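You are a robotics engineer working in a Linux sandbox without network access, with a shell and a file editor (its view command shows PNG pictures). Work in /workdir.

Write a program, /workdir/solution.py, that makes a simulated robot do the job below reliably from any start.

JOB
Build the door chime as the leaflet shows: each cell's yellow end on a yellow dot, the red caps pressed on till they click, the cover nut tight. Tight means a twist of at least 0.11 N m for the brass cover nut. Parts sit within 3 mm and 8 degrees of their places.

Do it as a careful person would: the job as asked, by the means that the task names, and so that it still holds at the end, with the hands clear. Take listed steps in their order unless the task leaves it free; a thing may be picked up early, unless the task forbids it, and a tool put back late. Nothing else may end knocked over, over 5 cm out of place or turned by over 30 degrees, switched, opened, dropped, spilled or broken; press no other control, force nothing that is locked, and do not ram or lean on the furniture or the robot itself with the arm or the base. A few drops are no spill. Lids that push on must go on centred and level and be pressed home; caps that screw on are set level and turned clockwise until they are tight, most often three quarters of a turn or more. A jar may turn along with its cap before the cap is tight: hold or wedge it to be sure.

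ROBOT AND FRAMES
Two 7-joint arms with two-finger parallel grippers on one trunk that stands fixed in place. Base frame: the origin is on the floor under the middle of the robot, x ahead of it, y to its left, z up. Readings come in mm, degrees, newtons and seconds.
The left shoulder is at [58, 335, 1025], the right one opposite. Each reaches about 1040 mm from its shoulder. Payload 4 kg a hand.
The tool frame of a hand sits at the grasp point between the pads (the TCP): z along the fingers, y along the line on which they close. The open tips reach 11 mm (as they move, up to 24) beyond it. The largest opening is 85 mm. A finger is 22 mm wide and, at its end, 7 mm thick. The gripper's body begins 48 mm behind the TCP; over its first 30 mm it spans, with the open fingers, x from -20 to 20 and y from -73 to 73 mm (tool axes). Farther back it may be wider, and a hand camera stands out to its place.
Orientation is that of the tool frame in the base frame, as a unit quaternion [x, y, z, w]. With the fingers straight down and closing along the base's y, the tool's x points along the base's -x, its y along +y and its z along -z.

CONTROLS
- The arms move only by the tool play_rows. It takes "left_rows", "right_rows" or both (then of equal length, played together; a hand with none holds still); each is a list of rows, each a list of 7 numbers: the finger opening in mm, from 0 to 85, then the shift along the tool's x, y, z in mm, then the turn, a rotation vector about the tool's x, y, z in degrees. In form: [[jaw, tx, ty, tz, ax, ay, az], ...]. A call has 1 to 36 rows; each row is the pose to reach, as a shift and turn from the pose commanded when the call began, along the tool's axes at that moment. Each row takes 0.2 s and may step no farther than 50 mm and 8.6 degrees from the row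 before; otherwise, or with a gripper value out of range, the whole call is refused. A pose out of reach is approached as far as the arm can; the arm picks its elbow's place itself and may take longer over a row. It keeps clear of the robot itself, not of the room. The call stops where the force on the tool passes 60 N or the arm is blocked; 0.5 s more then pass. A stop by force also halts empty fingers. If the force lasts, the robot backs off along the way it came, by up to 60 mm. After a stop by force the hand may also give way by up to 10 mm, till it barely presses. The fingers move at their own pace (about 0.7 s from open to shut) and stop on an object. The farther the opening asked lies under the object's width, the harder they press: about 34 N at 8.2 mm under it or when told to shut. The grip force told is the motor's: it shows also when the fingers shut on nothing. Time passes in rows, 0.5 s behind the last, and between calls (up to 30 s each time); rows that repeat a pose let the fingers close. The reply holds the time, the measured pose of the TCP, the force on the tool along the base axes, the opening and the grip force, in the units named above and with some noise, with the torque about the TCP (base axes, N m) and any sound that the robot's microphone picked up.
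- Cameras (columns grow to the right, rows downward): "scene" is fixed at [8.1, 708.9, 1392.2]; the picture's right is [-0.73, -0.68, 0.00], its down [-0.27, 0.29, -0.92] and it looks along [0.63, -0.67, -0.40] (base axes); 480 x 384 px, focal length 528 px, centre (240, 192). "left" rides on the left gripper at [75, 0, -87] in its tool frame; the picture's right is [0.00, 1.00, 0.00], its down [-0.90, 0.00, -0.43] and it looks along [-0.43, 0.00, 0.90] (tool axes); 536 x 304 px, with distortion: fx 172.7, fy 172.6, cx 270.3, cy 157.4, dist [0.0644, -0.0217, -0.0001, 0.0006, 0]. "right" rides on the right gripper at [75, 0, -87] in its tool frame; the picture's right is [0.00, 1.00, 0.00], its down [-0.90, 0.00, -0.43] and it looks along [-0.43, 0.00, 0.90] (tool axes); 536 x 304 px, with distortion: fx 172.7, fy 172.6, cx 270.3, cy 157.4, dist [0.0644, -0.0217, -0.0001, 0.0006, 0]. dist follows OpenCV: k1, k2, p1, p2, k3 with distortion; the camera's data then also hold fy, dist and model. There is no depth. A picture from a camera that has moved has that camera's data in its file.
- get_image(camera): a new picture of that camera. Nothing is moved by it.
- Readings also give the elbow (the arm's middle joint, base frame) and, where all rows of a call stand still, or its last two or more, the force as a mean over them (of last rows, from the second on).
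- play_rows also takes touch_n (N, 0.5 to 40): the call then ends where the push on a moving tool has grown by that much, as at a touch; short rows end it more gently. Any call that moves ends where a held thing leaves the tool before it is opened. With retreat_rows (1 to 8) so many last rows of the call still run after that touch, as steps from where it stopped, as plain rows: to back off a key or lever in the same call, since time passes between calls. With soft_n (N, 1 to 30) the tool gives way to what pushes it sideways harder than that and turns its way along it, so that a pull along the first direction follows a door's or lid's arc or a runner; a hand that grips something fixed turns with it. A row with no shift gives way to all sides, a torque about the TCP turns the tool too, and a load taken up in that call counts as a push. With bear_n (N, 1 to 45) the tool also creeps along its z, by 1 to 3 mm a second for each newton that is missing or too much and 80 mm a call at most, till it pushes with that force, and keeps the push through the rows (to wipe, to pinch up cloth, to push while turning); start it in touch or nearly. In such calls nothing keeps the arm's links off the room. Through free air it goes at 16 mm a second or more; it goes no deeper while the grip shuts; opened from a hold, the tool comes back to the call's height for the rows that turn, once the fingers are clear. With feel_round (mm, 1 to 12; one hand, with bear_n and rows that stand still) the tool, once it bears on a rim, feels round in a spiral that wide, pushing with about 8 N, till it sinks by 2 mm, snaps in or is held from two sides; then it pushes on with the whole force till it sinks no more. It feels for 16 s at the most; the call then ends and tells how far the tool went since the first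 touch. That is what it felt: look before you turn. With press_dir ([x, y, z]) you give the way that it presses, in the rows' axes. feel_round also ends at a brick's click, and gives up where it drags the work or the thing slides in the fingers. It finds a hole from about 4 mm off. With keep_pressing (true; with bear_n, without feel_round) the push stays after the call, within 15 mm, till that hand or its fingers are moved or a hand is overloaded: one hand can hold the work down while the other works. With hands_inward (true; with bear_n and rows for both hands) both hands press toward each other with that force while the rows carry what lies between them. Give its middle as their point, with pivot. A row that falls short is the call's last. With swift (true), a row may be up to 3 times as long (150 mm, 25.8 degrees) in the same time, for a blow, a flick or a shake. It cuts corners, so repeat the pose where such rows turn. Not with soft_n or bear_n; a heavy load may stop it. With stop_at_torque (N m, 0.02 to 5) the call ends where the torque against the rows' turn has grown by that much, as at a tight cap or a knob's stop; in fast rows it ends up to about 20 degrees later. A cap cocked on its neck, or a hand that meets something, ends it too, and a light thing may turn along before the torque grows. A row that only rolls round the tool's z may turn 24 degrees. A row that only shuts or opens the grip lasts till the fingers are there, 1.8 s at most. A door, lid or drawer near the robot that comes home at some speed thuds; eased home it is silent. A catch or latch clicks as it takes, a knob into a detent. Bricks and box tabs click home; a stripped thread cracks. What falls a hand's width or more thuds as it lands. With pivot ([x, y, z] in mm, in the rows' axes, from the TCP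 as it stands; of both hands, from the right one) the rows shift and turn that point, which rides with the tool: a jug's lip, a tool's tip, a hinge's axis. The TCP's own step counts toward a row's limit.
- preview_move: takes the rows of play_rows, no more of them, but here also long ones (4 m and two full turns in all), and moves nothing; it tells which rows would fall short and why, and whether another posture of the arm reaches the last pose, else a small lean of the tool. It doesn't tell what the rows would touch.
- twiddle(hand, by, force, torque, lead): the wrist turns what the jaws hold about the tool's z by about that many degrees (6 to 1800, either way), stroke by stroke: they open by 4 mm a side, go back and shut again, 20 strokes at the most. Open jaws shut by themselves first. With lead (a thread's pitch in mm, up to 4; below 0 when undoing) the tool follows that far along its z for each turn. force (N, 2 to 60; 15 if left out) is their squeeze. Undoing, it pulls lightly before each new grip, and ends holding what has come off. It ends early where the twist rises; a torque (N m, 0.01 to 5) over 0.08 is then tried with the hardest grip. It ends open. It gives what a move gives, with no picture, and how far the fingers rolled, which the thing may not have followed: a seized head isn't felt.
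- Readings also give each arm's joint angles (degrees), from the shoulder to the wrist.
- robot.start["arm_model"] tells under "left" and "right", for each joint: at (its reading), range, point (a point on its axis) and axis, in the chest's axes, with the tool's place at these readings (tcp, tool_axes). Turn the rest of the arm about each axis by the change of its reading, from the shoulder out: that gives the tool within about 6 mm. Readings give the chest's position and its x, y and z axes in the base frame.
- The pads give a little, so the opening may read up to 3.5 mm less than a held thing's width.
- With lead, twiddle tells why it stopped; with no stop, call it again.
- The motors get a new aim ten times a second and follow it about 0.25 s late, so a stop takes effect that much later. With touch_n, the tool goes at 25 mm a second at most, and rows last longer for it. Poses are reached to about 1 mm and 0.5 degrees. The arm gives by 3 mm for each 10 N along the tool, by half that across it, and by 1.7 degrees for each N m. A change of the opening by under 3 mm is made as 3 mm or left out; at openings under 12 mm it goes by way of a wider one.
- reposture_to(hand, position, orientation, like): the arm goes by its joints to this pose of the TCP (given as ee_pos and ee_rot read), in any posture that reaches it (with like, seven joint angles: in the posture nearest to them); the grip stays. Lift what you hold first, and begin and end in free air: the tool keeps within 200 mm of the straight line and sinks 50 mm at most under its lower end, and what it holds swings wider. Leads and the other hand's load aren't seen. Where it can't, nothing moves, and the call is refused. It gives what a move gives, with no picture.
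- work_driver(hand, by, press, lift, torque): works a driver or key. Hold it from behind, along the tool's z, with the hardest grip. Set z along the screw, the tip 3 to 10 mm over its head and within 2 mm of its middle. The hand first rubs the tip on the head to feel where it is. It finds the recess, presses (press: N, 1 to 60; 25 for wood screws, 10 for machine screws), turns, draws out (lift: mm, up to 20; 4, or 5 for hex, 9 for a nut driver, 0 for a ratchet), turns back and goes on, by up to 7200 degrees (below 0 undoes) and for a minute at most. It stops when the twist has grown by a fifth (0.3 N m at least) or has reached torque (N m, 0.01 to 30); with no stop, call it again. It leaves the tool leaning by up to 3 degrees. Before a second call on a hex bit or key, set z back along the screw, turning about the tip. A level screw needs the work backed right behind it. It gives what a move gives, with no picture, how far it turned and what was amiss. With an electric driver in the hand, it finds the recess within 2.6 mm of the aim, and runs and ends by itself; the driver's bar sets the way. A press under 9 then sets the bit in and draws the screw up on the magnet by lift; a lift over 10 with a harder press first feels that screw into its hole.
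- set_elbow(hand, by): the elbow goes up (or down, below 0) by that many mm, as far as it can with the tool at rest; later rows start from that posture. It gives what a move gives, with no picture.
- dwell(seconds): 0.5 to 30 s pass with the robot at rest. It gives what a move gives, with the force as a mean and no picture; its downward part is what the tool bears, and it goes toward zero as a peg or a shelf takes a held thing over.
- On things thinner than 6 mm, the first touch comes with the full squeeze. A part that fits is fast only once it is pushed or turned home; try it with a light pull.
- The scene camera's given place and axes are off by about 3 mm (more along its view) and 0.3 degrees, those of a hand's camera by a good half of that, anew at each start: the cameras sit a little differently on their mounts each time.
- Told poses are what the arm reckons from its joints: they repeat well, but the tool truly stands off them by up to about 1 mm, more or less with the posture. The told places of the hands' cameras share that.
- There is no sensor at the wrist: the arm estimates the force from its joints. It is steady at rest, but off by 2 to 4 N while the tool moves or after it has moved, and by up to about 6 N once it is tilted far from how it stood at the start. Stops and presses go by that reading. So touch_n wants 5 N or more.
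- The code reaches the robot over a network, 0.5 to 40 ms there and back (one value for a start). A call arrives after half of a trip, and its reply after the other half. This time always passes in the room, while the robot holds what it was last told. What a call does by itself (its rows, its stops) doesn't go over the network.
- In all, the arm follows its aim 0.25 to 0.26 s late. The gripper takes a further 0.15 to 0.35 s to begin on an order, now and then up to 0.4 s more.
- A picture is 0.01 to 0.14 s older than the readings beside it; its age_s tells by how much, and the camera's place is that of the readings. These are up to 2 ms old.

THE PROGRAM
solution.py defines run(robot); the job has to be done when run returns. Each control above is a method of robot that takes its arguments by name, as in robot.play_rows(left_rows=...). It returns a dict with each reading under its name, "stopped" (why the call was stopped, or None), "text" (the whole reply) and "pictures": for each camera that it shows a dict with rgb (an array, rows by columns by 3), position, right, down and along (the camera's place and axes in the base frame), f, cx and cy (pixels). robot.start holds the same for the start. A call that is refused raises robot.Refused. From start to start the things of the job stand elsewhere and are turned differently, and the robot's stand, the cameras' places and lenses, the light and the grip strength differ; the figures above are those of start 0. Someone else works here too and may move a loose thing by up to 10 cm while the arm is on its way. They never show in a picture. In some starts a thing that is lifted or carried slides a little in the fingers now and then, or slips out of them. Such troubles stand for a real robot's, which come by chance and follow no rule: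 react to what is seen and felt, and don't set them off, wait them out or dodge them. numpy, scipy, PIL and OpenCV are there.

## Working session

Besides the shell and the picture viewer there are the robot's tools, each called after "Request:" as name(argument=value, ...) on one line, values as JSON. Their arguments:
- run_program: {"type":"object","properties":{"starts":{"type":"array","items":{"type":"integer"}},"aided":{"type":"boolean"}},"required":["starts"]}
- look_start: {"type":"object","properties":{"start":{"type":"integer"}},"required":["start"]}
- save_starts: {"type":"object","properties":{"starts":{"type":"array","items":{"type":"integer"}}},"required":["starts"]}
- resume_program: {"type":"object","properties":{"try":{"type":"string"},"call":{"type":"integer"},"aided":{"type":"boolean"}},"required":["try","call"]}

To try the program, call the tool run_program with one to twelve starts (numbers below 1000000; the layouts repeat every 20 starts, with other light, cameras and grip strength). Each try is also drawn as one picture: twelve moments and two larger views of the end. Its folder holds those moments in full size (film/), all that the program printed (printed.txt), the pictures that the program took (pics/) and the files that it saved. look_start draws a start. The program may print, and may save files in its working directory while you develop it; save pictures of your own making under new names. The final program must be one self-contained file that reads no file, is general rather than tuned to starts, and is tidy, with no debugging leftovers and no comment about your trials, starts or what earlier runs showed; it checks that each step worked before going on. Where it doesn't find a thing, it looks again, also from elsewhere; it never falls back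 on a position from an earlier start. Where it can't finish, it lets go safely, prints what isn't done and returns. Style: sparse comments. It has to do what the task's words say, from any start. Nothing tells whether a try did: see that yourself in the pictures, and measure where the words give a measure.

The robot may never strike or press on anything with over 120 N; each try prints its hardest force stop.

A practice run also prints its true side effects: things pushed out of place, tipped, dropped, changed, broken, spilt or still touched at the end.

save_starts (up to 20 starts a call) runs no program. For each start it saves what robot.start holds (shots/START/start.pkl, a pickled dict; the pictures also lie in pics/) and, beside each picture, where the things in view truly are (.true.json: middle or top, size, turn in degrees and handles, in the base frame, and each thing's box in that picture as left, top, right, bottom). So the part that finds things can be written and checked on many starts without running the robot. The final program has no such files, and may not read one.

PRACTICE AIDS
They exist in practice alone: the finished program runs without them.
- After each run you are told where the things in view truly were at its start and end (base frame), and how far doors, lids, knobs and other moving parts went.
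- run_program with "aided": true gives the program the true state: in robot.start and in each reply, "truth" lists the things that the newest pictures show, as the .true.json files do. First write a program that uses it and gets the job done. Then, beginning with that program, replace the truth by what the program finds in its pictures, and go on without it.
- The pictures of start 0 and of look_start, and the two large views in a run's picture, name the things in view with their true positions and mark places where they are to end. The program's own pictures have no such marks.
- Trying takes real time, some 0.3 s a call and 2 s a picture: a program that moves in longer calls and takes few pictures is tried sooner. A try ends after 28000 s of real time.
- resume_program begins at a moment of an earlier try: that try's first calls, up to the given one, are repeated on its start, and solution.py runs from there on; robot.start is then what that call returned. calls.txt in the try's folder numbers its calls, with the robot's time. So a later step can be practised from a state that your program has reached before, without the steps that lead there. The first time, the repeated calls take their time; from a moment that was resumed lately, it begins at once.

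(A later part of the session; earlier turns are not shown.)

```bash
cd /workdir; cat src/b_parts.py
```

```text
# ---------------------------------------------------------------- the kit

PLATE_TOP, BED_TOP, COLLAR_TOP, PIN_TOP, STUD_TOP = 8.0, 11.0, 14.0, 36.0, 59.3
CRADLES = (-72.0, -44.0, -16.0, 12.0)
DOT_Y = 18.5
PINS = ((-56.0, 45.0), (56.0, 45.0), (-40.0, -45.0), (40.0, -45.0))
STUD_X = 58.0


@dataclass(eq=False)
class Part:
    name: str
    size: tuple          # length, width, height
    shape: list          # convex solids, each with the tint that shows its outline
    patch: tuple         # what is searched for: material, length, width, x, z, margin
    marks: tuple = ()    # materials that show at points on its top
    period: int = 360    # the turn after which it looks the same, 0 if round
    rest: float = 0.0    # the height of the rack on which it is laid out
    tips: float = 1.5    # where the fingertips go, over its underside
    width: float = 14.0  # what the fingers then span
    spare: float = 3.0   # by how much that may be more
    grip_x: float = 0.0
    squeeze: float = 9.0                      # how far under its width the fingers are sent
    play: tuple = (2, 0.3, 0, 0, 0, 0)        # how it may be off in the fingers
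    held: list = None                         # its shape there, if the fingers hide much of it

    @property
    def turns(self):
        return range(0, 360, 180 if self.period else 15)

    @property
    def opening(self):
        return self.width + self.spare + 7

    def grip(self, yaw, pitch):
        """A hand's pose, in the part's frame, as it holds the part."""
        tips = pose(self.grip_x, 0, self.tips + 11 * abs(np.sin(np.radians(pitch))), yaw)
        return tips @ pitched(-pitch) @ pose(z=tip_reach(self.width))


def holes(diameter, x, z, tint):
    return [(cylinder(diameter, z, z, side * x), tint) for side in (-1, 1)]


def tone_bar(name, length, x):
    return Part(name, (length, 20, 4), [(box(length, 20, 4, 4), "brass")] + holes(6.5, x, 4, "not brass"),
                ("brass", length, 20, 0, 4, 4), period=180, rest=12, tips=-1.5, width=20,
                play=(2, 0.5, 1, 1, 2, 1))


PLATE = Part("base", (230, 125, 8), [(rounded(230, 125, 0, PLATE_TOP, 1.5), "white")],
             ("white", 230, 125, 0, 6, 8), period=180)
CELL = Part("cell", (50, 14.2, 14.2), [(rod(13.1, -24.3, 24.3, 7.1), "cell")],
            ("green", 34, 14, -8, 7, 6), (("brass", [(15, 0, 14), (20, 0, 14)]),),
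            rest=5.4, tips=3.5, width=14.2)
CLAMP = Part("clamp", (158, 14, 9), [(box(158, 14, 3.5, 9), "blue")],
             ("blue", 158, 14, 0, 7, 6), period=180, rest=12, tips=1.5, play=(2, 0.5, 0.3, 0.3, 1, 1))
COIL = Part("coil", (62, 28, 30),
            [(box(33, 25.5, 29, 29), "red")] + [(rod(4, 21 * end, 31 * end, 19.5), "white") for end in (-1, 1)],
            ("orange", 28, 28, 0, 22, 12), period=180, tips=17, width=26, play=(2, 0.3, 2, 0, 0, 0),
            held=[(box(32, 25.5, 28, 28), "not dark")])
GROMMET = Part("grommet", (14, 14, 10), [(cylinder(13, 0.5, 9.5), "dark")],
               ("dark", 14, 14, 0, 5, 7), period=0, squeeze=5)
LONG_BAR = tone_bar("long bar", 190, 56)
SHORT_BAR = tone_bar("short bar", 156, 40)
CAP = Part("cap", (14, 14, 12), [(np.vstack([cylinder(13, 0, 11), cylinder(11, 12, 12)]), "red")],
           ("red", 14, 14, 0, 6, 8), period=0)
COVER = Part("cover", (230, 125, 51),
             [(rounded(95.5, 24, 36, 51, 2.5, -26), "light")]
             + [(box(3.75, 25.75, 39, 39, 12 * i - 89.5, y), "dark") for i in range(16) for y in (-39, 39)],
             ("white", 95, 24, -26, 48, 10),
             (("brown", [(x, y, 39) for x in (40, 75, 105) for y in (-18, 18)]),
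              ("brown", [(-100, y, 39) for y in (-18, 0, 18)])), tips=41, width=24, grip_x=-5,
             play=(2, 2, 1, 3, 2, 1))
NUT = Part("nut", (22, 22, 14), [(cylinder(22.3, 14, 14), "brass"), (cylinder(6, 14, 14), "not brass")],
           ("brass", 22, 22, 0, 14, 6), period=0, tips=4, width=22)

# For a part in any pose: its solids, each with the materials that show where it is.
BODIES = {CELL: [(rod(13.1, -24.3, 9.5, 7.1), "green"), (rod(13.1, 9.5, 24.3, 7.1), "brass")],
          CLAMP: [(box(158, 14, 3.5, 9), "blue")],
          COIL: [(box(33, 25.5, 12, 29), "orange", "red"), (box(40, 28, 0, 12), "grey")]
          + [(box(3.5, 28, 12, 30, x), "grey") for x in (-18.25, 18.25)],
          GROMMET: [(cylinder(13, 0.5, 9.5), "dark")],
          LONG_BAR: [(box(190, 20, 0, 4), "brass")],
          SHORT_BAR: [(box(156, 20, 0, 4), "brass")],
          CAP: [(cylinder(13, 0, 11.5), "red")],
          COVER: [(box(230, 125, 0, 39), "brown", "dark"), (box(95, 24, 39, 51, -26), "white")],
          NUT: [(cylinder(22, 0, 14), "brass")]}
LOOKALIKES = {CAP: (COIL,), GROMMET: (COIL, COVER), COIL: (CAP, COVER), LONG_BAR: (SHORT_BAR,), SHORT_BAR: (LONG_BAR,)}


def solids_of(part, T, margin=2.0):
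    length, width, height = part.size
    return apply(T, box(length + 2 * margin, width + 2 * margin, 0, height + margin))


# ---------------------------------------------------------------- finding things

def patch_scores(like, seen, length, width, margin, pitch):
    """How well a rectangle along the map's rows is filled, and its surroundings are not."""
    def mean(l, w, x=0.0, y=0.0):
        size = (int(l / pitch) | 1, int(w / pitch) | 1)
        value = (cv2.blur(like, size) + 0.03) / (cv2.blur(seen, size) + 0.06)
        return np.roll(value, (-round(y / pitch), -round(x / pitch)), (0, 1))

    end = min(0.7 * width, length / 3)
    inner = [mean(0.7 * length, 0.7 * width)]
    if length > 1.5 * width:
        inner += [mean(end, 0.7 * width, s * (length - end - 4) / 2) for s in (-1, 1)]
    outer = [mean(6, width, s * (length / 2 + margin + 3)) for s in (-1, 1)]
    outer += [mean(length, 6, 0, s * (width / 2 + margin + 3)) for s in (-1, 1)]
    whole = mean(length + 2, width + 2)
    return 0.6 * (np.min(inner, axis=0) - np.max(outer, axis=0)) + 0.4 * whole


def candidates(view, part, centre, radius):
    """For each place around centre where the part's patch shows, the rough poses it may have."""
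    material, length, width, x, z, margin = part.patch
    pitch = 2.0 if width < 50 else 4.0
    n = int((radius + length / 2 + 20) / pitch)
    X, Y = np.meshgrid(*[np.arange(-n, n + 1) * pitch] * 2)
    colour, seen = view.colours_at(np.dstack([X, Y, np.full_like(X, z)]) + centre)
    maps = np.dstack([likeness(colour, material) * seen, seen]).astype(np.float32)
    best, turn = np.zeros(X.shape, np.float32), np.zeros(X.shape)
    for yaw in np.arange(0, 180, max(3, 500 // length)) if length > width else [0]:
        M = cv2.getRotationMatrix2D((n, n), float(yaw), 1)
        turned = cv2.warpAffine(maps, M, X.shape)
        score = patch_scores(*cv2.split(turned), length, width, margin, pitch)
        score = cv2.warpAffine(score, M, X.shape, flags=cv2.WARP_INVERSE_MAP)
        turn[score > best] = yaw
        best = np.maximum(best, score)
    best[np.hypot(X, Y) > radius] = 0
    found = []
    while best.max() > 0.45 and len(found) < 8:
        k = np.unravel_index(best.argmax(), best.shape)
        flips = range(0, part.period or 1, 180 if length > width else 20)
        found.append([pose(*centre + [X[k], Y[k], 0], turn[k] + flip) @ pose(-x) for flip in flips])
        best[np.hypot(X - X[k], Y - Y[k]) < max(width, 0.3 * length)] = 0
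    return found


def share(view, material, points):
    """How much the points that are in sight look like the material; 0.5 if none is."""
    colour, seen = view.colours_at(np.asarray(points)[None])
    return float(likeness(colour, material)[seen].mean()) if seen.any() else 0.5


def shows(view, part, T):
    """Whether the part's colours show where they would if it were at T."""
    material, length, width, x, z, _ = part.patch
    patch = np.vstack([box(k * length, width / 2, z, z, x) for k in (0.4, 0.5, 0.6)])
    return all(share(view, material, apply(T, points)) > 0.4 for material, points in ((material, patch), *part.marks))


def lying(views, part, T, reach=6, rise=0.0):
    spread = [6, 6, rise, 0, 0, 6 if part.period else 0]
    if part is COVER:
        T, reach = Fit(views, part.shape[:1], T, spread, 2 * reach).pose, 2
    return Fit(views, part.shape, T, spread, reach)


def sightings(view, part, centre, radius):
    """The fits of this part that the view shows lying around centre, and at its height."""
    fits = []
    for poses in candidates(view, part, centre, radius):
        tried = [lying([view], part, T, 4) for T in poses
                 if all(share(view, material, apply(T, points)) > 0.4 for material, points in part.marks)]
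        fits += sorted((fit for fit in tried if fit.score > 0.35), key=lambda fit: fit.score)[-1:]
    return fits


class Skin:
    """Tells how well a part's outside, in many poses at once, covers its materials in the views."""

    def __init__(self, views, part):
        self.views, self.patches = views, []
        random = np.random.default_rng(0)
        hulls = [ConvexHull(solid - [0, 0, part.size[2] / 2]) for solid, *_ in BODIES[part]]
        step = sum(hull.area for hull in hulls) / (120 * len(hulls))
        for hull, (_, *materials) in zip(hulls, BODIES[part]):
            facets = hull.points[hull.simplices]
            areas = np.linalg.norm(np.cross(*(facets[:, i] - facets[:, 0] for i in (1, 2))), axis=1) / 2
            k = np.searchsorted(np.cumsum(areas), np.arange(step / 2, areas.sum(), step))
            points, normals = (facets[k] * random.dirichlet([1, 1, 1], len(k))[..., None]).sum(1), hull.equations[k, :3]
            probes = np.c_[points + normals / 2, np.ones(len(k))]
            outside = np.all([(probes @ other.equations.T).max(1) > 0 for other in hulls], axis=0)
            if part is NUT:
                # Its knurled rim is too dull to be told from the bench.
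                outside &= np.abs(normals[:, 2]) > 0.9
            likes = [np.max([likeness(view.colour, material) for material in materials], axis=0) for view in views]
            maps = [cv2.GaussianBlur(np.where(view.clear, like - 0.4, -0.05), (0, 0), 0.8)
                    for view, like in zip(views, likes)]
            self.patches.append((points[outside], normals[outside], maps))

    def at(self, points, patch=0):
        maps = self.patches[patch][2]
        return np.array([view.sample(image, view.project(points)) for view, image in zip(self.views, maps)])

    def covers(self, places, turns):
        rays = np.array([view.eye - places for view in self.views])
        rays = np.einsum("vni,nij->vnj", rays / np.linalg.norm(rays, axis=2, keepdims=True), turns)
        main, *others = (
            (np.maximum(rays @ normals.T, 0) * self.at(points @ turns.transpose(0, 2, 1) + places[:, None], i)).sum(2)
            for i, (points, normals, _) in enumerate(self.patches))
        total = main + np.minimum(sum(others), 2 * np.maximum(main, 0))
        # A view may be spoilt by glare, or by something in front of the part.
        return np.maximum(4 * total / sum(len(patch[0]) for patch in self.patches), -0.1).mean(0)


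def rough_pose(views, part, centre, radius):
    """A random search for the pose, however tilted, in which the part covers most of its colours."""
    skin, random = Skin(views, part), np.random.default_rng(0)
    corners = np.vstack([points for points, *_ in skin.patches])

    def score(x):
        turns = Rotation.from_euler("xyz", x[:, 3:], degrees=True).as_matrix()
        value = skin.covers(x[:, :3], turns)
        if not part.period:
            value -= 0.6 * (skin.at(x[:, None, :3] + cylinder(part.width + 18, 0, 0)[::4]).mean((0, 2)) + 0.4)
        lowest = x[:, 2] + (turns[:, 2] @ corners.T).min(1)
        return value - (np.abs(x[:, 4]) > 50) - 0.05 * np.maximum(centre[2] - 1 - lowest, 0)

    places = centre + [0, 0, 40] + random.uniform(-1, 1, (600, 500, 3)) * [radius, radius, 38]
    promise = (skin.at(places).mean(0) * random.uniform(0.5, 1, places.shape[:2])).ravel()
    places = places.reshape(-1, 3)[np.argsort(-promise)[:2000]].repeat(3, axis=0)
    x = np.c_[places, random.uniform(-1, 1, places.shape) * [25 if part is COVER else 180, 30, 180]]
    size = np.ptp(corners, axis=0)
    for noise in np.geomspace(2 + size[0] / 15, 0.3, 30):
        x = x[np.argsort(-score(x))[:60]]
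        steps = random.normal(0, noise, (600, 6)) * np.r_[1, 1, 1, 100 / size[[1, 0, 0]]]
        steps[:, 3::2] += random.choice([0, 90, 180, -90], (600, 2), p=[0.85, 0.05, 0.05, 0.05])
        x = np.vstack([x, x.repeat(10, axis=0) + steps * (random.random((600, 6)) < 0.5)])
    scores = score(x)
    x, y, z, roll, pitch, yaw = x[scores.argmax()]
    return pose(x, y, z, yaw) @ pitched(pitch) @ rolled(roll) @ pose(z=-part.size[2] / 2), scores.max()


def hollowness(views, T):
    """How much darker than its rim the middle of a cap's top looks, if the cap is at T."""
    darker, weights = [0.0], [0.05]
    for view in views:
        ray = view.eye - apply(T, [0, 0, 12])
        (middle, seen), (rim, _) = (view.colours_at(apply(T, cylinder(d, 11.5, 11.5))[None]) for d in (2, 9))
        darker.append(np.log(rim[..., 0].mean() / max(middle[..., 0].mean(), 0.01) + 0.01))
        weights.append(seen.all() * max(0, ray @ T[:3, 2] / np.linalg.norm(ray) - 0.1))
    return np.average(darker, weights=weights)


def refine(views, part, T):
    """The fit of a part that lies roughly at T. A round part stands on a face or lies on its side."""
    half = pose(z=part.size[2] / 2)
    shape = [(solid - half[:3, 3], tint) for solid, tint in part.shape]
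    T = T @ half
    if part is COIL or part is COVER:
        fit = Fit(views, shape, T, [2, 3, 3, 3, 3, 3], 4)
    elif part.period:
        T = T @ rolled(-roll_of(T))
        fit = Fit(views, shape, T, [2, 3, 3, 0, 3, 3], 4)
        for roll in () if part is CELL else (-60, -30, 30, 60, 90):
            other = Fit(views, shape, T @ rolled(roll), [2, 3, 3, 3, 3, 3], 4)
            fit = other if other.score > fit.score + 0.12 else fit
    elif part is NUT:
        fit = Fit(views, shape, T @ rolled(180 * (T[2, 2] < 0)), [1, 1, 1, 3, 3, 0], 2)
    else:
        T = pose(*T[:3, 3])
        fits = [Fit(views, shape, T @ pose(yaw=yaw) @ rolled(90), [3, 3, 3, 3, 10, 0], 4) for yaw in range(0, 180, 30)]
        fit = max([Fit(views, shape, T, [3, 3, 3, 3, 3, 0], 4)] + fits, key=lambda fit: fit.score)
    if part is CAP:
        ends = [hollowness(views, fit.pose @ rolled(flip) @ inv(half)) for flip in (0, 180)]
        log("ends", ends)  #D
        if ends[0] > (0.25 if tilt_of(fit.pose) < 45 else ends[1]):
            fit.pose = fit.pose @ rolled(180)
    fit.pose = fit.pose @ inv(half)
    return fit


def locate(views, part, centre, radius):
    """The poses of parts of this kind that lie anyhow, and on anything, around centre."""
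    for _ in range(1 if part.size[0] > 100 else 4):
        T, cover = rough_pose(views, part, centre, radius)
        if cover < 0.1:
            break
        fit = refine(views, part, T)
        log("located", part.name, cover, fit.score, fit.support, apply(fit.pose, [0, 0, part.size[2] / 2]), tilt_of(fit.pose))  #D
        if fit.score > 0.3 and cover + fit.score > 0.62:
            yield fit.pose
        views = [view.without([solids_of(part, T)]) for view in views]


def fit_mount(views, T):
    """The camera's offset on its mount and the plate's pose that agree best with all views."""
    spread = np.array([2.5, 2.5, 4, 0.2, 0.2, 0.2, 5, 5, 0.1, 0.1, 0.1, 3, 0.3])
    x = np.zeros(13)

    def placed(x):
        for view in views:
            view.place(x[:6])
        return T @ twist(x[6:12])

    def misses(x):
        at = placed(x)
        return np.concatenate([((view.project(apply(at, points)) - seen) * normals).sum(1) + x[12]
                               for view, (points, normals, seen, _) in zip(views, edges)])

    for span in (8, 6, 4, 2, 1.5, 1.5):
        edges = [find_edges(view, PLATE.shape, placed(x), span) for view in views]
        x, _ = solve(misses, np.concatenate([e[3] for e in edges]), x, np.zeros(13), spread, max(0.5, span - 1))
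    at = placed(x)
    return x[:6], pose(*at[:3, 3], yaw_of(at))
```

```bash
cd /workdir; cat src/c_hand.py src/z_debug.py
```

```text
# ---------------------------------------------------------------- the arms

FLIP = np.diag([-1.0, 1.0, -1.0, 1.0])
REACH, WRIST, TIPS = 722.0, 310.0, 24.0


def raised(T, by):
    return pose(z=by) @ T


def envelope(gap):
    """Points on the outside of a hand: fingers, knuckles, body, wrist and camera."""
    g, t = gap / 2, tip_reach(gap)
    parts = [box(l, 2 * w, z, z) for l in (0, 22) for w, z in ((g, -t), (g + 7, -t), (g + 12, 12 - t))]
    parts += [box(30, 2 * g + 64, 42 - t, 42 - t), box(40, g + 104, 50, 75)]
    parts += [cylinder(90, z, z)[::4] for z in range(90, 300, 40)]
    parts += [box(40, w, 70, 115, -78) for w in (0, 124)]
    return np.vstack(parts)


class Slipped(Exception):
    pass


class Hand:
    """One arm. Its poses are the TCP's, with z up the fingers and x away from the camera."""

    def __init__(self, robot, side):
        self.robot, self.side = robot, side
        self.sign = 1 if side == "left" else -1
        self.shoulder = np.array(robot.start["chest position"]) + [58, 335 * self.sign, 0]
        self.clicks = 0
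        self.read(robot.start)
        self.aim, self.jaw = self.at, 85.0
        self.mount, self.wood, self.chime = np.zeros(6), None, None
        self.load = self.grip = self.origin = None

    def read(self, reply):
        tool = np.eye(4)
        tool[:3, :3] = Rotation.from_quat(reply[self.side + "_ee_rot"]).as_matrix()
        tool[:3, 3] = reply[self.side + "_ee_pos"]
        self.at = tool @ FLIP
        self.gap = reply[self.side + "_opening"]
        self.squeeze = reply[self.side + "_grasp_force"]
        self.force = np.array(reply[self.side + "_ft_force"])
        self.elbow = np.array(reply[self.side + "_elbow"])
        self.joints = np.array(reply[self.side + "_joint angles"])
        self.clicks += any(line.startswith("heard") and ("snap" in line or "click" in line)
                           for line in reply["text"].splitlines())

    def holds(self, part):
        return (self.squeeze > 2 or self.gap > self.jaw + 3) and -5.5 < self.gap - part.width < part.spare

    def pinches(self):
        return self.squeeze > 2 and self.gap > 2

    def look(self):
        reply = self.robot.get_image(camera=self.side)
        view = View(reply["pictures"][self.side], self.mount, self.at @ FLIP, self.gap, self.wood)
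        if self.wood is None:
            self.wood = view.wood
        keep(self, reply, view)  #D
        return view

    def slack(self, H):
        return REACH - np.linalg.norm(apply(H, [0, 0, WRIST]) - self.shoulder)

    def bearing(self, H):
        return np.degrees(np.arctan2(H[1, 3] - self.shoulder[1], H[0, 3] - self.shoulder[0]))

    def roll(self, H):
        """How far the last joint stands from its outer stop; it goes from about -10 to 335."""
        return wrap(self.sign * (yaw_of(H) - self.bearing(H)) - 160) + 160

    def strain(self, H):
        """A cost for a pose: out of reach, across the trunk, near the wrist's stops."""
        roll, bearing = self.roll(H), np.radians(self.bearing(H))
        wrist_out = H[:2, 2] @ [np.cos(bearing), np.sin(bearing)]
        steep = max(0, tilt_of(H) - 25) / 30
        return (2 * max(0, -self.slack(raised(H, 25)), self.slack(H) - 400) + max(0, -self.sign * H[1, 3] - 130)
                + 0.5 * max(0, 10 - roll, roll - 320) + 8 * max(0, -5 - roll, roll - 330)
                + steep * max(0, 100 * wrist_out + 25, 60 - roll, roll - 250) + abs(self.coordinates(H)[6]) / 30)

    def facing(self, H, yaw=0.0):
        """An upright pose at H's place, as near to this yaw as the last joint likes."""
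        roll = wrap(self.sign * (yaw - self.bearing(H)) - 80) + 80
        return pose(*H[:3, 3], self.bearing(H) + self.sign * max(roll, 30))

    def leaned(self, H):
        """H, leaning outwards about the fingertips as little as brings it within reach."""
        b = np.radians(self.bearing(H))
        axis = H[:3, :3].T @ [np.sin(b), -np.cos(b), 0]
        for angle in np.arange(0, 25, 0.5):
            leaning = H @ pose(z=-TIPS) @ twist(np.r_[0, 0, 0, axis * angle]) @ pose(z=TIPS)
            if self.slack(leaning) >= 0:
                break
        return leaning

    def coordinates(self, H):
        yaw = self.bearing(H) + self.sign * self.roll(H)
        return np.r_[H[:3, 3], untwist(inv(pose(*H[:3, 3], yaw)) @ H)[3:], yaw]

    def move(self, *goals, jaw=None, step=45.0, rest=0, **options):
        """Goes through the poses and stays for rest rows. Returns why it stopped, or None."""
        self.jaw = self.jaw if jaw is None else float(jaw)
        points = [self.coordinates(self.aim)]
        for goal in goals or [self.aim]:
            a, b = points[-1], self.coordinates(goal)
            far, turn = np.linalg.norm((b - a)[:3]), np.linalg.norm((b - a)[3:6]) + abs(b[6] - a[6])
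            if far > 0.02 or turn > 0.02 or len(points) == 1:
                points += list(np.linspace(a, b, 1 + int(np.ceil(max(far / step, turn / 8, 1))))[1:])
        points += points[-1:] * rest
        while len(points) > 1:
            count = int(np.cumprod([abs(p[6] - points[0][6]) < 170 for p in points[1:37]]).sum())
            way = [pose(*p[:3], p[6]) @ twist(np.r_[0, 0, 0, p[3:6]]) for p in points[1:count + 1]]
            rows = [[self.jaw, *map(float, untwist(FLIP @ inv(self.aim) @ H @ FLIP))] for H in way]
            reply = self.robot.play_rows(**{self.side + "_rows": rows}, **options)
            self.read(reply)
            miss = untwist(inv(way[-1]) @ self.at)
            trace(self, way[-1], reply, options)  #D
            if self.load and not self.holds(self.load):
                self.aim, self.load = self.at, None
                raise Slipped
            if reply["stopped"]:
                self.aim = self.at
                return reply["stopped"]
            if np.linalg.norm(self.force) > 10:
                self.aim = way[-1]
            else:
                self.aim = self.at if np.abs(miss).max() > 2.5 else way[-1] @ twist(miss / 2)
                if np.linalg.norm(miss[:3]) > 15 or np.linalg.norm(miss[3:]) > 8:
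                    return "the arm fell short"
            points = [self.coordinates(self.aim)] + points[count:] * (count + 1 < len(points))
        return None

    def splay(self):
        """How far the elbow stands out of the upright plane through shoulder and wrist."""
        x, y, _ = apply(self.at, [0, 0, WRIST]) - self.shoulder
        return self.sign * (self.elbow - self.shoulder) @ [-y, x, 0] / np.hypot(x, y)

    def raise_elbow(self):
        """Keeps the elbow away from the walls."""
        if self.splay() > 45:
            self.follow(self.robot.set_elbow(hand=self.side, by=60))

    def wound_up(self):
        return self.splay() > 110 or np.abs(self.joints[[0, 2, 4]]).max() > 135

    def unwind(self):
        """Brings the joints back to an upright posture, with the tool where it is."""
        tool = self.at @ FLIP
        like = [-self.sign * self.bearing(self.at), 15, 0, 80, 0, 85, 170 - self.roll(self.at)]
        self.follow(self.robot.reposture_to(hand=self.side, position=tool[:3, 3].tolist(), like=list(map(float, like)),
                                            orientation=Rotation.from_matrix(tool[:3, :3]).as_quat().tolist()))

    def follow(self, reply):
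        self.read(reply)
        self.aim = self.at
        trace(self, self.aim, reply, "FOLLOW")  #D

    def set_jaw(self, jaw):
        self.load = None
        self.move(jaw=jaw, rest=2)

    def rise(self, by, **options):
        return self.move(self.leaned(raised(self.aim, by)), **options)

    def twiddle(self, by, torque):
        """Turns a nut clockwise. Tells whether the twist rose to the torque."""
        reply = self.robot.twiddle(hand=self.side, by=by, force=15, torque=torque, lead=1.0)
        self.follow(reply)
        self.jaw = self.gap
        return "rose to the torque" in (reply["stopped"] or "")


import pickle, time, sys
np.set_printoptions(precision=2, suppress=True, linewidth=220)
_t0 = time.time(); _n = [0, 0]; TAG = ['']; _f = open('log.txt', 'w')
def log(*a):
    print(f"[{time.time() - _t0:4.0f} c{_n[1]}]", *[round(float(x), 2) if isinstance(x, (float, np.floating)) else x for x in a], file=_f); _f.flush()
def keep(hand, reply, view):
    _n[0] += 1; _n[1] += 1
    d = dict(picture=reply["pictures"][hand.side], mount=hand.mount, tool=view.tool, gap=view.gap, wood=hand.wood, side=hand.side, chime=hand.chime, tag=TAG[0], truth=reply.get('truth'))
    d['picture'] = dict(d['picture']); d['picture']['rgb'] = cv2.imencode('.png', np.ascontiguousarray(d['picture']['rgb']))[1].tobytes()
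    pickle.dump(d, open(f"v{_n[0]:03d}.pkl", "wb")); view.n = _n[0]
    log(f"  view {_n[0]} {hand.side} {TAG[0]}")
def trace(hand, goal, reply, options):
    _n[1] += 1
    C = hand.chime if hand.chime is not None else np.eye(4)
    sound = [l for l in reply["text"].split("\n") if ':' not in l or not l.startswith(('time', 'left', 'right', 'chest', 'head pan', 'stops so far'))]
    log(f"    {hand.side[0]} at", (inv(C) @ hand.at)[:3, 3], f"yaw {yaw_of(hand.at):.0f} tilt {tilt_of(hand.at):.1f} err", C[:3, :3].T @ (hand.at[:3, 3] - goal[:3, 3]), "F", C[:3, :3].T @ hand.force, "gap", hand.gap, hand.squeeze,
        f"j {' '.join('%.0f' % a for a in reply[hand.side + '_joint angles'])} spl {hand.splay():.0f}", options or '', ' | '.join(s[:200].replace('the force on the tool changed by as much as was asked; the commanded pose now lies on the row\'s line, as far along as the tool got', 'TOUCH') for s in sound))
OFF = {}

STATE = None
import io, base64, zlib
class _P(pickle.Pickler):
    def persistent_id(self, o):
        if isinstance(o, Part): return o.name
        if o is _robot[0]: return 'robot'
        if o is Hand: return 'Hand'
class _U(pickle.Unpickler):
    def persistent_load(self, n): return _robot[0] if n == 'robot' else Hand if n == 'Hand' else next(p for p in KIT if p.name == n)
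_robot = [None]
def dump(job, left):
    _robot[0] = job.robot
    d = {k: v for k, v in vars(job).items() if k not in ('left', 'right', 'active', 'robot')}
    f = io.BytesIO(); _P(f).dump((left, d, vars(job.left), vars(job.right), job.active and job.active.side, list(_n)))
    open(f'state{_n[1]}.bin', 'wb').write(f.getvalue())
def restore(job):
    if STATE is None: return 0
    _robot[0] = job.robot
    left, d, l, r, a, n = _U(io.BytesIO(zlib.decompress(base64.b64decode(STATE)))).load()
    vars(job).update(d); vars(job.left).update(l); vars(job.right).update(r); job.active = a and getattr(job, a); _n[:] = n
    return left
_read0, _init0 = Hand.read, Hand.__init__
def _init(self, robot, side):
    if STATE is None: return _init0(self, robot, side)
    self.robot = robot
Hand.__init__ = _init
```

```bash
cd /workdir; cat src/a_vision.py; cat ed.py rc.sh an.sh lg.sh sm.sh res.sh t6.py
```

```text
"""Builds the door chime: cells, clamp, coil, grommets, tone bars, caps, cover, nut.

Lengths are in mm, angles in degrees, poses are 4x4 matrices. A part's frame has its
origin in the middle of its underside. The chime's frame is that of its base plate:
x towards the coil's end, y towards the long bar, z up from the bench.
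"""
import copy
from contextlib import suppress
from dataclasses import dataclass, replace

import cv2
import numpy as np
from scipy import ndimage
from scipy.spatial import ConvexHull
from scipy.spatial.transform import Rotation


# ---------------------------------------------------------------- geometry

def pose(x=0.0, y=0.0, z=0.0, yaw=0.0):
    T = np.eye(4)
    T[:3, :3] = Rotation.from_euler("z", yaw, degrees=True).as_matrix()
    T[:3, 3] = x, y, z
    return T


def twist(v):
    """The pose of a shift v[:3] and a rotation vector v[3:6]."""
    T = np.eye(4)
    T[:3, :3] = Rotation.from_rotvec(np.array(v[3:6], float), degrees=True).as_matrix()
    T[:3, 3] = v[:3]
    return T


def rolled(angle):
    return twist([0, 0, 0, angle, 0, 0])


def pitched(angle):
    return twist([0, 0, 0, 0, angle, 0])


def untwist(T):
    return np.r_[T[:3, 3], Rotation.from_matrix(T[:3, :3]).as_rotvec(degrees=True)]


def inv(T):
    return np.linalg.inv(T)


def apply(T, points):
    return np.asarray(points, float) @ T[:3, :3].T + T[:3, 3]


def yaw_of(T):
    return float(np.degrees(np.arctan2(T[1, 0], T[0, 0])))


def tilt_of(T):
    return float(np.degrees(np.arccos(np.clip(T[2, 2], -1, 1))))


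def roll_of(T):
    return float(np.degrees(np.arctan2(T[2, 1], T[2, 2])))


def wrap(angle, period=360.0):
    return (angle + period / 2) % period - period / 2


def apart(A, B):
    return float(np.hypot(*(A[:2, 3] - B[:2, 3])))


def box(length, width, z0, z1, x=0.0, y=0.0):
    return np.array([[x + i * length / 2, y + j * width / 2, z]
                     for z in {z0, z1} for i in (-1, 1) for j in (-1, 1)], float)


def rounded(length, width, z0, z1, r, x=0.0):
    rings = [(r * (1 - np.cos(a)), r * (1 - np.sin(a))) for a in np.radians([0, 30, 60, 90])]
    return np.vstack([box(length - 2 * d, width - 2 * d, z0 + h, z1 - h, x) for d, h in rings])


def cylinder(diameter, z0, z1, x=0.0, y=0.0):
    a = np.linspace(0, 2 * np.pi, 32, endpoint=False)
    ring = np.c_[x + np.cos(a) * diameter / 2, y + np.sin(a) * diameter / 2]
    return np.vstack([np.c_[ring, np.full(len(a), z)] for z in {z0, z1}])


def rod(diameter, x0, x1, z):
    return cylinder(diameter, x0, x1)[:, ::-1] + [0, 0, z]


# ---------------------------------------------------------------- pictures

# Mixes of red, green and blue (each relative to the bench's wood) in which a material stands out.
TINTS = {"white": (-1, 0, 1), "brass": (-1.5, 2, -0.5), "red": (1, -1, 0), "cell": (-1, 2, -1),
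         "dark": (-1, 0, 0), "blue": (-1, 0, 0.6), "light": (0, 1, 0), "not dark": (1, 0, 0),
         "not brass": (1.5, -2, 0.5)}


def ramp(value, low, high):
    return np.clip((value - low) / (high - low), 0, 1)


def likeness(colour, material):
    """From 0 to 1, how much colours (relative to the wood) look like a material."""
    r, g, b = np.moveaxis(np.maximum(colour, 0.01), -1, 0)
    warm, yellow = np.log(r / g), np.log(g / b)
    tests = {
        "wood": lambda: ramp(abs(warm), 0.22, 0.12) * ramp(yellow, -0.35, -0.2) * ramp(r, 0.2, 0.35),
        "white": lambda: ramp(yellow, -0.1, -0.25) * ramp(g, 0.55, 0.8) * ramp(warm, -0.6, -0.45),
        "dark": lambda: ramp(r, 0.45, 0.3) * ramp(warm, -0.6, -0.4) * ramp(yellow, 0.9, 0.5),
        "grey": lambda: ramp(r, 0.6, 0.45) * ramp(warm, 0.1, 0.0) * ramp(warm, -0.7, -0.5),
        "red": lambda: ramp(warm, 0.22, 0.42) * ramp(yellow, 0.9, 0.6) * ramp(r, 0.12, 0.22),
        "orange": lambda: ramp(warm, 0.2, 0.35) * ramp(yellow, 0.3, 0.6) * ramp(r, 0.25, 0.4),
        "brown": lambda: ramp(warm, 0.08, 0.18) * ramp(g, 0.7, 0.5),
        "blue": lambda: ramp(warm, -0.35, -0.6) * ramp(yellow, -0.4, -0.7),
        "green": lambda: ramp(warm, -0.35, -0.65) * ramp(yellow, -0.55, -0.35),
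        "brass": lambda: (ramp(yellow - 11 * warm, 0.35, 0.65) * ramp(yellow, 0.25, 0.45)
                          * ramp(warm, -0.45, -0.3) * ramp(r, 0.2, 0.35)),
    }
    return tests[material]().astype(np.float32)


def tip_reach(gap):
    """How far the fingertips stand beyond the TCP."""
    return float(np.interp(gap, [0, 20, 30, 40, 60, 85], [24, 24, 23.3, 22.3, 18.7, 11]))


def gripper_solids(gap):
    g, t = gap / 2, tip_reach(gap)
    solids = [box(40, 80, -70, -48)]
    for s in (-1, 1):
        solids.append(box(22, 12, t - 42, t - 3, 0, s * (g + 6)))
        solids.append(np.vstack([box(26, 33, t - 40, t - 40, 0, s * (g + 16.5)),
                                 box(36, 55 + g / 3, -62, -62, 0, s * (36 + g / 6))]))
    return solids


class View:
    """A hand camera's picture, with the camera's corrected pose."""

    def __init__(self, picture, mount, tool, gap, wood=None):
        self.told = np.eye(4)
        axes = np.c_[picture["right"], picture["down"], picture["along"]]
        self.told[:3, :3] = Rotation.from_matrix(axes).as_matrix()
        self.told[:3, 3] = picture["position"]
        self.place(mount)
        self.tool, self.gap = tool, gap
        self.focal = np.array([picture["f"], picture.get("fy", picture["f"])])
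        self.centre = np.array([picture["cx"], picture["cy"]])
        self.dist = np.array(picture.get("dist", np.zeros(5)), float)
        self.rgb = np.asarray(picture["rgb"], np.float32)[..., :3]
        self.clear = np.pad(np.ones(np.subtract(self.rgb.shape[:2], 4), np.uint8), 2)
        self.hide(apply(tool, solid) for solid in gripper_solids(gap))
        self.wood = self.wood_colour(wood)
        self.colour = (self.rgb + 4) / (self.wood + 4)

    def place(self, mount):
        self.camera = self.told @ twist(mount)
        self.eye = self.camera[:3, 3]

    def hide(self, solids):
        for solid in solids:
            points = np.linspace(solid[:, None], solid[None], 13).reshape(-1, 3)
            points = points[(points - self.eye) @ self.camera[:3, 2] > 10]
            if len(points):
                cv2.fillConvexPoly(self.clear, cv2.convexHull(self.project(points).round().astype(np.int32)), 0)

    def without(self, solids):
        other = copy.copy(self)
        other.clear = self.clear.copy()
        other.hide(solids)
        return other

    def wood_colour(self, guess):
        pixels = self.rgb[self.clear > 0][::5] + 4
        hue = np.log(pixels[:, :2] / pixels[:, 1:])
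        usable = (pixels[:, 0] > 60) & (pixels[:, 0] < 254)
        if guess is None:
            aim, span = np.array([0.3, 0.7]), np.array([0.15, 0.35])
        else:
            aim, span = np.log((guess[:2] + 4) / (guess[1:] + 4)), np.array([0.06, 0.2])
        alike = usable & (np.abs(hue - aim) < span).all(1)
        if alike.sum() < 1000 and guess is not None:
            return guess
        return (np.median(pixels[alike if alike.any() else usable], axis=0) - 4).astype(np.float32)

    def flat(self, points):
        p = (np.asarray(points, float) - self.eye) @ self.camera[:3, :3]
        return p[..., :2] / np.maximum(p[..., 2:], 1.0)

    def project(self, points):
        q = self.flat(points)
        x, y = q[..., 0], q[..., 1]
        k1, k2, p1, p2, k3 = self.dist
        r = np.minimum(x * x + y * y, 3.3)
        g = 1 + r * (k1 + r * (k2 + r * k3))
        bent = np.stack([x * g + 2 * p1 * x * y + p2 * (r + 2 * x * x),
                         y * g + 2 * p2 * x * y + p1 * (r + 2 * y * y)], -1)
        return np.clip(bent * self.focal + self.centre, -3000, 3000)

    def sample(self, image, pixels, method=cv2.INTER_LINEAR):
        pixels = np.asarray(pixels, np.float32)
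        return cv2.remap(image, pixels[..., 0], pixels[..., 1], method)

    def tint(self, name):
        return self.colour @ np.array(TINTS[name], np.float32)

    def colours_at(self, points):
        """Colours at a grid of points, and whether each is in sight."""
        pixels = self.project(points)
        return self.sample(self.colour, pixels), self.sample(self.clear, pixels, cv2.INTER_NEAREST) > 0


def find_edges(view, shape, T, reach):
    """Looks across the outlines of a shape's solids for the picture's edges.

    Returns the outline points (in the shape's frame), their outward normals and the
    edges' places (in the picture), and a weight for each."""
    found = []
    for tint in sorted({tint for _, tint in shape}):
        points, tangents = [], []
        for solid in (s for s, t in shape if t == tint):
            flat = view.flat(apply(T, solid)) * view.focal
            ring = cv2.convexHull(flat.astype(np.float32), returnPoints=False)[:, 0]
            a, b = ring, np.roll(ring, -1)
            lengths = np.linalg.norm(flat[b] - flat[a], axis=1) + 1e-9
            ends = np.cumsum(lengths)
            count = int(np.clip(ends[-1] / 2, 16, 400))
            along = (np.arange(count) + 0.5) * ends[-1] / count
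            k = np.searchsorted(ends, along)
            step = solid[b[k]] - solid[a[k]]
            points.append(solid[b[k]] - step * ((ends[k] - along) / lengths[k])[:, None])
            tangents.append(step / np.linalg.norm(step, axis=1, keepdims=True))
        points, tangents = np.vstack(points), np.vstack(tangents)
        pixels = view.project(apply(T, points))
        d = view.project(apply(T, points + 0.2 * tangents)) - pixels
        normals = np.c_[d[:, 1], -d[:, 0]] / (np.linalg.norm(d, axis=1, keepdims=True) + 1e-12)
        offsets = np.arange(-reach - 1.5, reach + 1.51, 0.25)
        lines = pixels[:, None] + offsets[None, :, None] * normals[:, None]
        near = lines[:, np.abs(offsets) <= 1.5]
        seen = view.sample(view.clear, near, cv2.INTER_NEAREST).all(1)
        profile = view.sample(view.tint(tint), lines, cv2.INTER_CUBIC)
        drop = -4 * ndimage.gaussian_filter1d(profile, 2.5, axis=1, order=1, mode="nearest")
        drop *= view.sample(view.clear, lines, cv2.INTER_NEAREST)
        best = 6 + np.argmax((drop * (1 - 0.4 * (offsets / reach) ** 2))[:, 6:-6], axis=1)
        before, peak, after = (drop[np.arange(len(best)), best + i] for i in (-1, 0, 1))
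        fine = 0.5 * (after - before) / np.maximum(2 * peak - before - after, 1e-6)
        edges = pixels + normals * (offsets[best] + 0.25 * np.clip(fine, -3, 3))[:, None]
        usual = np.percentile(peak[seen], 70) if seen.any() else 1.0
        weight = np.clip(peak / max(0.7 * usual, 0.04), 0, 1) ** 2 * (peak > 0.02) * (np.abs(fine) < 3)
        found.append([part[seen] for part in (points, normals, edges, weight)])
    return [np.concatenate(parts) for parts in zip(*found)]


def solve(misses, weights, x, prior, spread, scale):
    """Robust Gauss-Newton steps; returns the estimate and its standard deviations."""
    for _ in range(4):
        r = misses(x)
        J = np.stack([(misses(x + 0.01 * e) - r) / 0.01 for e in np.eye(len(x))], 1)
        w = 3 * weights / (1 + (r / scale) ** 2) ** 2
        H = J.T @ (J * w[:, None]) + np.diag(1 / spread ** 2)
        x = x - np.linalg.solve(H, J.T @ (w * r) + (x - prior) / spread ** 2)
    return x, np.sqrt(np.diag(np.linalg.inv(H)))


class Fit:
    """The pose near T at which a shape's outlines lie on the edges in the views.

    spread tells how far it may differ from T along and about the shape's own axes."""

    def __init__(self, views, shape, T, spread, reach=6):
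        spread = np.r_[np.maximum(spread, 1e-3), 0.3]
        x = np.zeros(7)
        for span in (reach, reach, (reach + 2) / 2, 2, 1.5):
            edges = [find_edges(view, shape, T @ twist(x), span) for view in views]
            weights = np.concatenate([e[3] for e in edges])

            def misses(x):
                at = T @ twist(x)
                return np.concatenate([((view.project(apply(at, points)) - seen) * normals).sum(1) + x[6]
                                       for view, (points, normals, seen, _) in zip(views, edges)])

            x, sigma = solve(misses, weights, x, np.zeros(7), spread, max(0.5, span - 1))
        self.pose, self.sigma, self.swell = T @ twist(x), sigma[:6], x[6]
        good = (np.abs(misses(x)) < 0.7) & (weights > 0.2)
        self.support = int(good.sum())
        self.score = self.support / max(len(good), 8)
def sub(f,a,b):
    s=open(f).read(); assert s.count(a)==1,(f,a,s.count(a)); open(f,'w').write(s.replace(a,b))
def between(f,a,b,new):
    s=open(f).read(); i=s.index(a); j=s.index(b,i); open(f,'w').write(s[:i]+new+s[j:])
A,B,C,D='src/a_vision.py','src/b_parts.py','src/c_hand.py','src/d_job.py'
#!/bin/bash
# rc.sh RUN : recovery-related lines
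grep -E "\] (INJECT|SLIPPED|NOT |not seen|RETRIEVE|located|stances|ends|resting|release|PUT BACK|STALL)|passed its limit|blocked|thud|crack" runs/$1/log.txt | sed -E 's/^\[ *[0-9]+ (c[0-9]+)\] /\1 /; s/ +/ /g; s/\[ /[/g; s/ \]/]/g; s/err \[[^]]*\]//; s/ j [-0-9 ]+spl -?[0-9]+//' | cut -c1-${2:-130}
#!/bin/bash
# an.sh RUN : anomalies only
awk '{ if ($0 ~ /\] STEP/) {step=$NF; n++} ; sub(/^\[ *[0-9]+ /,"[") ; gsub(/ +/," ");
 if ($0 ~ /\] (SLIPPED|NOT |not seen|RETRIEVE|INJECT)/ || $0 ~ /passed its limit|blocked|left the tool|thud|crack/ ) print n, step, substr($0,1,'${2:-150}') }' runs/$1/log.txt | sed -E 's/err \[[^]]*\]//'
#!/bin/bash
# lg.sh RUN FROM TO [width]: log lines between calls
awk -v a=$2 -v b=$3 '{ match($0,/c[0-9]+\]/); c=substr($0,RSTART+1,RLENGTH-2)+0; if (c>=a && c<=b) print }' runs/$1/log.txt | sed -E 's/^\[ *[0-9]+ (c[0-9]+)\] /\1 /; s/ +/ /g; s/\[ /[/g; s/ \]/]/g; s/ j [-0-9 ]+spl -?[0-9]+//; s/stopped in row/row/; s/\((left|right) hand\)//; s/.touch_n./tn/' | cut -c1-${4:-190}
#!/bin/bash
# sm.sh RUN : compact summary
grep -E "\] (STEP|held|DOWN|STALL|PRESSED|SLIPPED|NOT PLACED|PUT BACK|not seen|plan|chime|seen|mount)|heard|left the tool|TWIDDLE|blocked|passes|force stop" runs/$1/log.txt | sed -E 's/^\[ *[0-9]+ (c[0-9]+)\] /\1 /; s/ +/ /g; s/err \[[^]]*\]//; s/-0\. /0 /g; s/ 0\. / 0 /g' | cut -c1-${2:-150}
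#!/bin/bash
# res.sh RUN CALL [extra.py] : dev build that resumes with runs/RUN/stateCALL.bin (then resume_program(try=RUN, call=CALL))
cd /workdir
python3 -c "import base64,zlib;print('STATE =',base64.b64encode(zlib.compress(open('runs/$1/state$2.bin','rb').read())))" > xs.py
./build.sh xs.py $3
import glob,pickle,time,sys
for f in sorted(glob.glob('src/[abcd]_*.py')): exec(compile(open(f).read(),f,'exec'))
from tile import tile
np.set_printoptions(precision=2,suppress=True,linewidth=200)
def log(*a): print(*a)
def load(run,n,mount=None):
    d=pickle.load(open(sorted(glob.glob(f'runs/{run}*'),key=len)[0]+f'/v{n:03d}.pkl','rb')); p=d['picture']; p['rgb']=cv2.imdecode(np.frombuffer(p['rgb'],np.uint8),1)
    v=View(p,d['mount'] if mount is None else mount,d['tool'],d['gap'],d['wood']); v.d=d; v.n=n; v.C=d['chime']; return v
def draw(v,items=(),sc=2,reach=1.5,mask=True):
    im=cv2.resize(v.rgb[...,::-1].astype(np.uint8),None,fx=sc,fy=sc,interpolation=cv2.INTER_CUBIC)
    if mask:
        cs,_=cv2.findContours(cv2.resize(v.clear,None,fx=sc,fy=sc,interpolation=cv2.INTER_NEAREST),cv2.RETR_LIST,cv2.CHAIN_APPROX_NONE); cv2.drawContours(im,cs,-1,(255,0,255),1)
    for shape,T in items:
        p,n,ed,w=find_edges(v,shape,T,reach); uv=v.project(apply(T,p))
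        for a,b,k in zip(uv,ed,w):
            ok=np.linalg.norm(a-b)<.7 and k>.2
            cv2.circle(im,tuple(np.round((a+.5)*sc-.5).astype(int)),1 if sc>2 else 0,(0,255,0) if ok else (0,0,255),-1)
    return np.ascontiguousarray(im[::-1,::-1])
if __name__=='__main__':
    run=sys.argv[1]; sc=float(sys.argv[2]); cols=int(sys.argv[3]); ns=[int(a) for a in sys.argv[4:]]
    cv2.imwrite('mine/o.png',tile([draw(load(run,n),sc=sc,mask=False) for n in ns],cols,1,ns))
```

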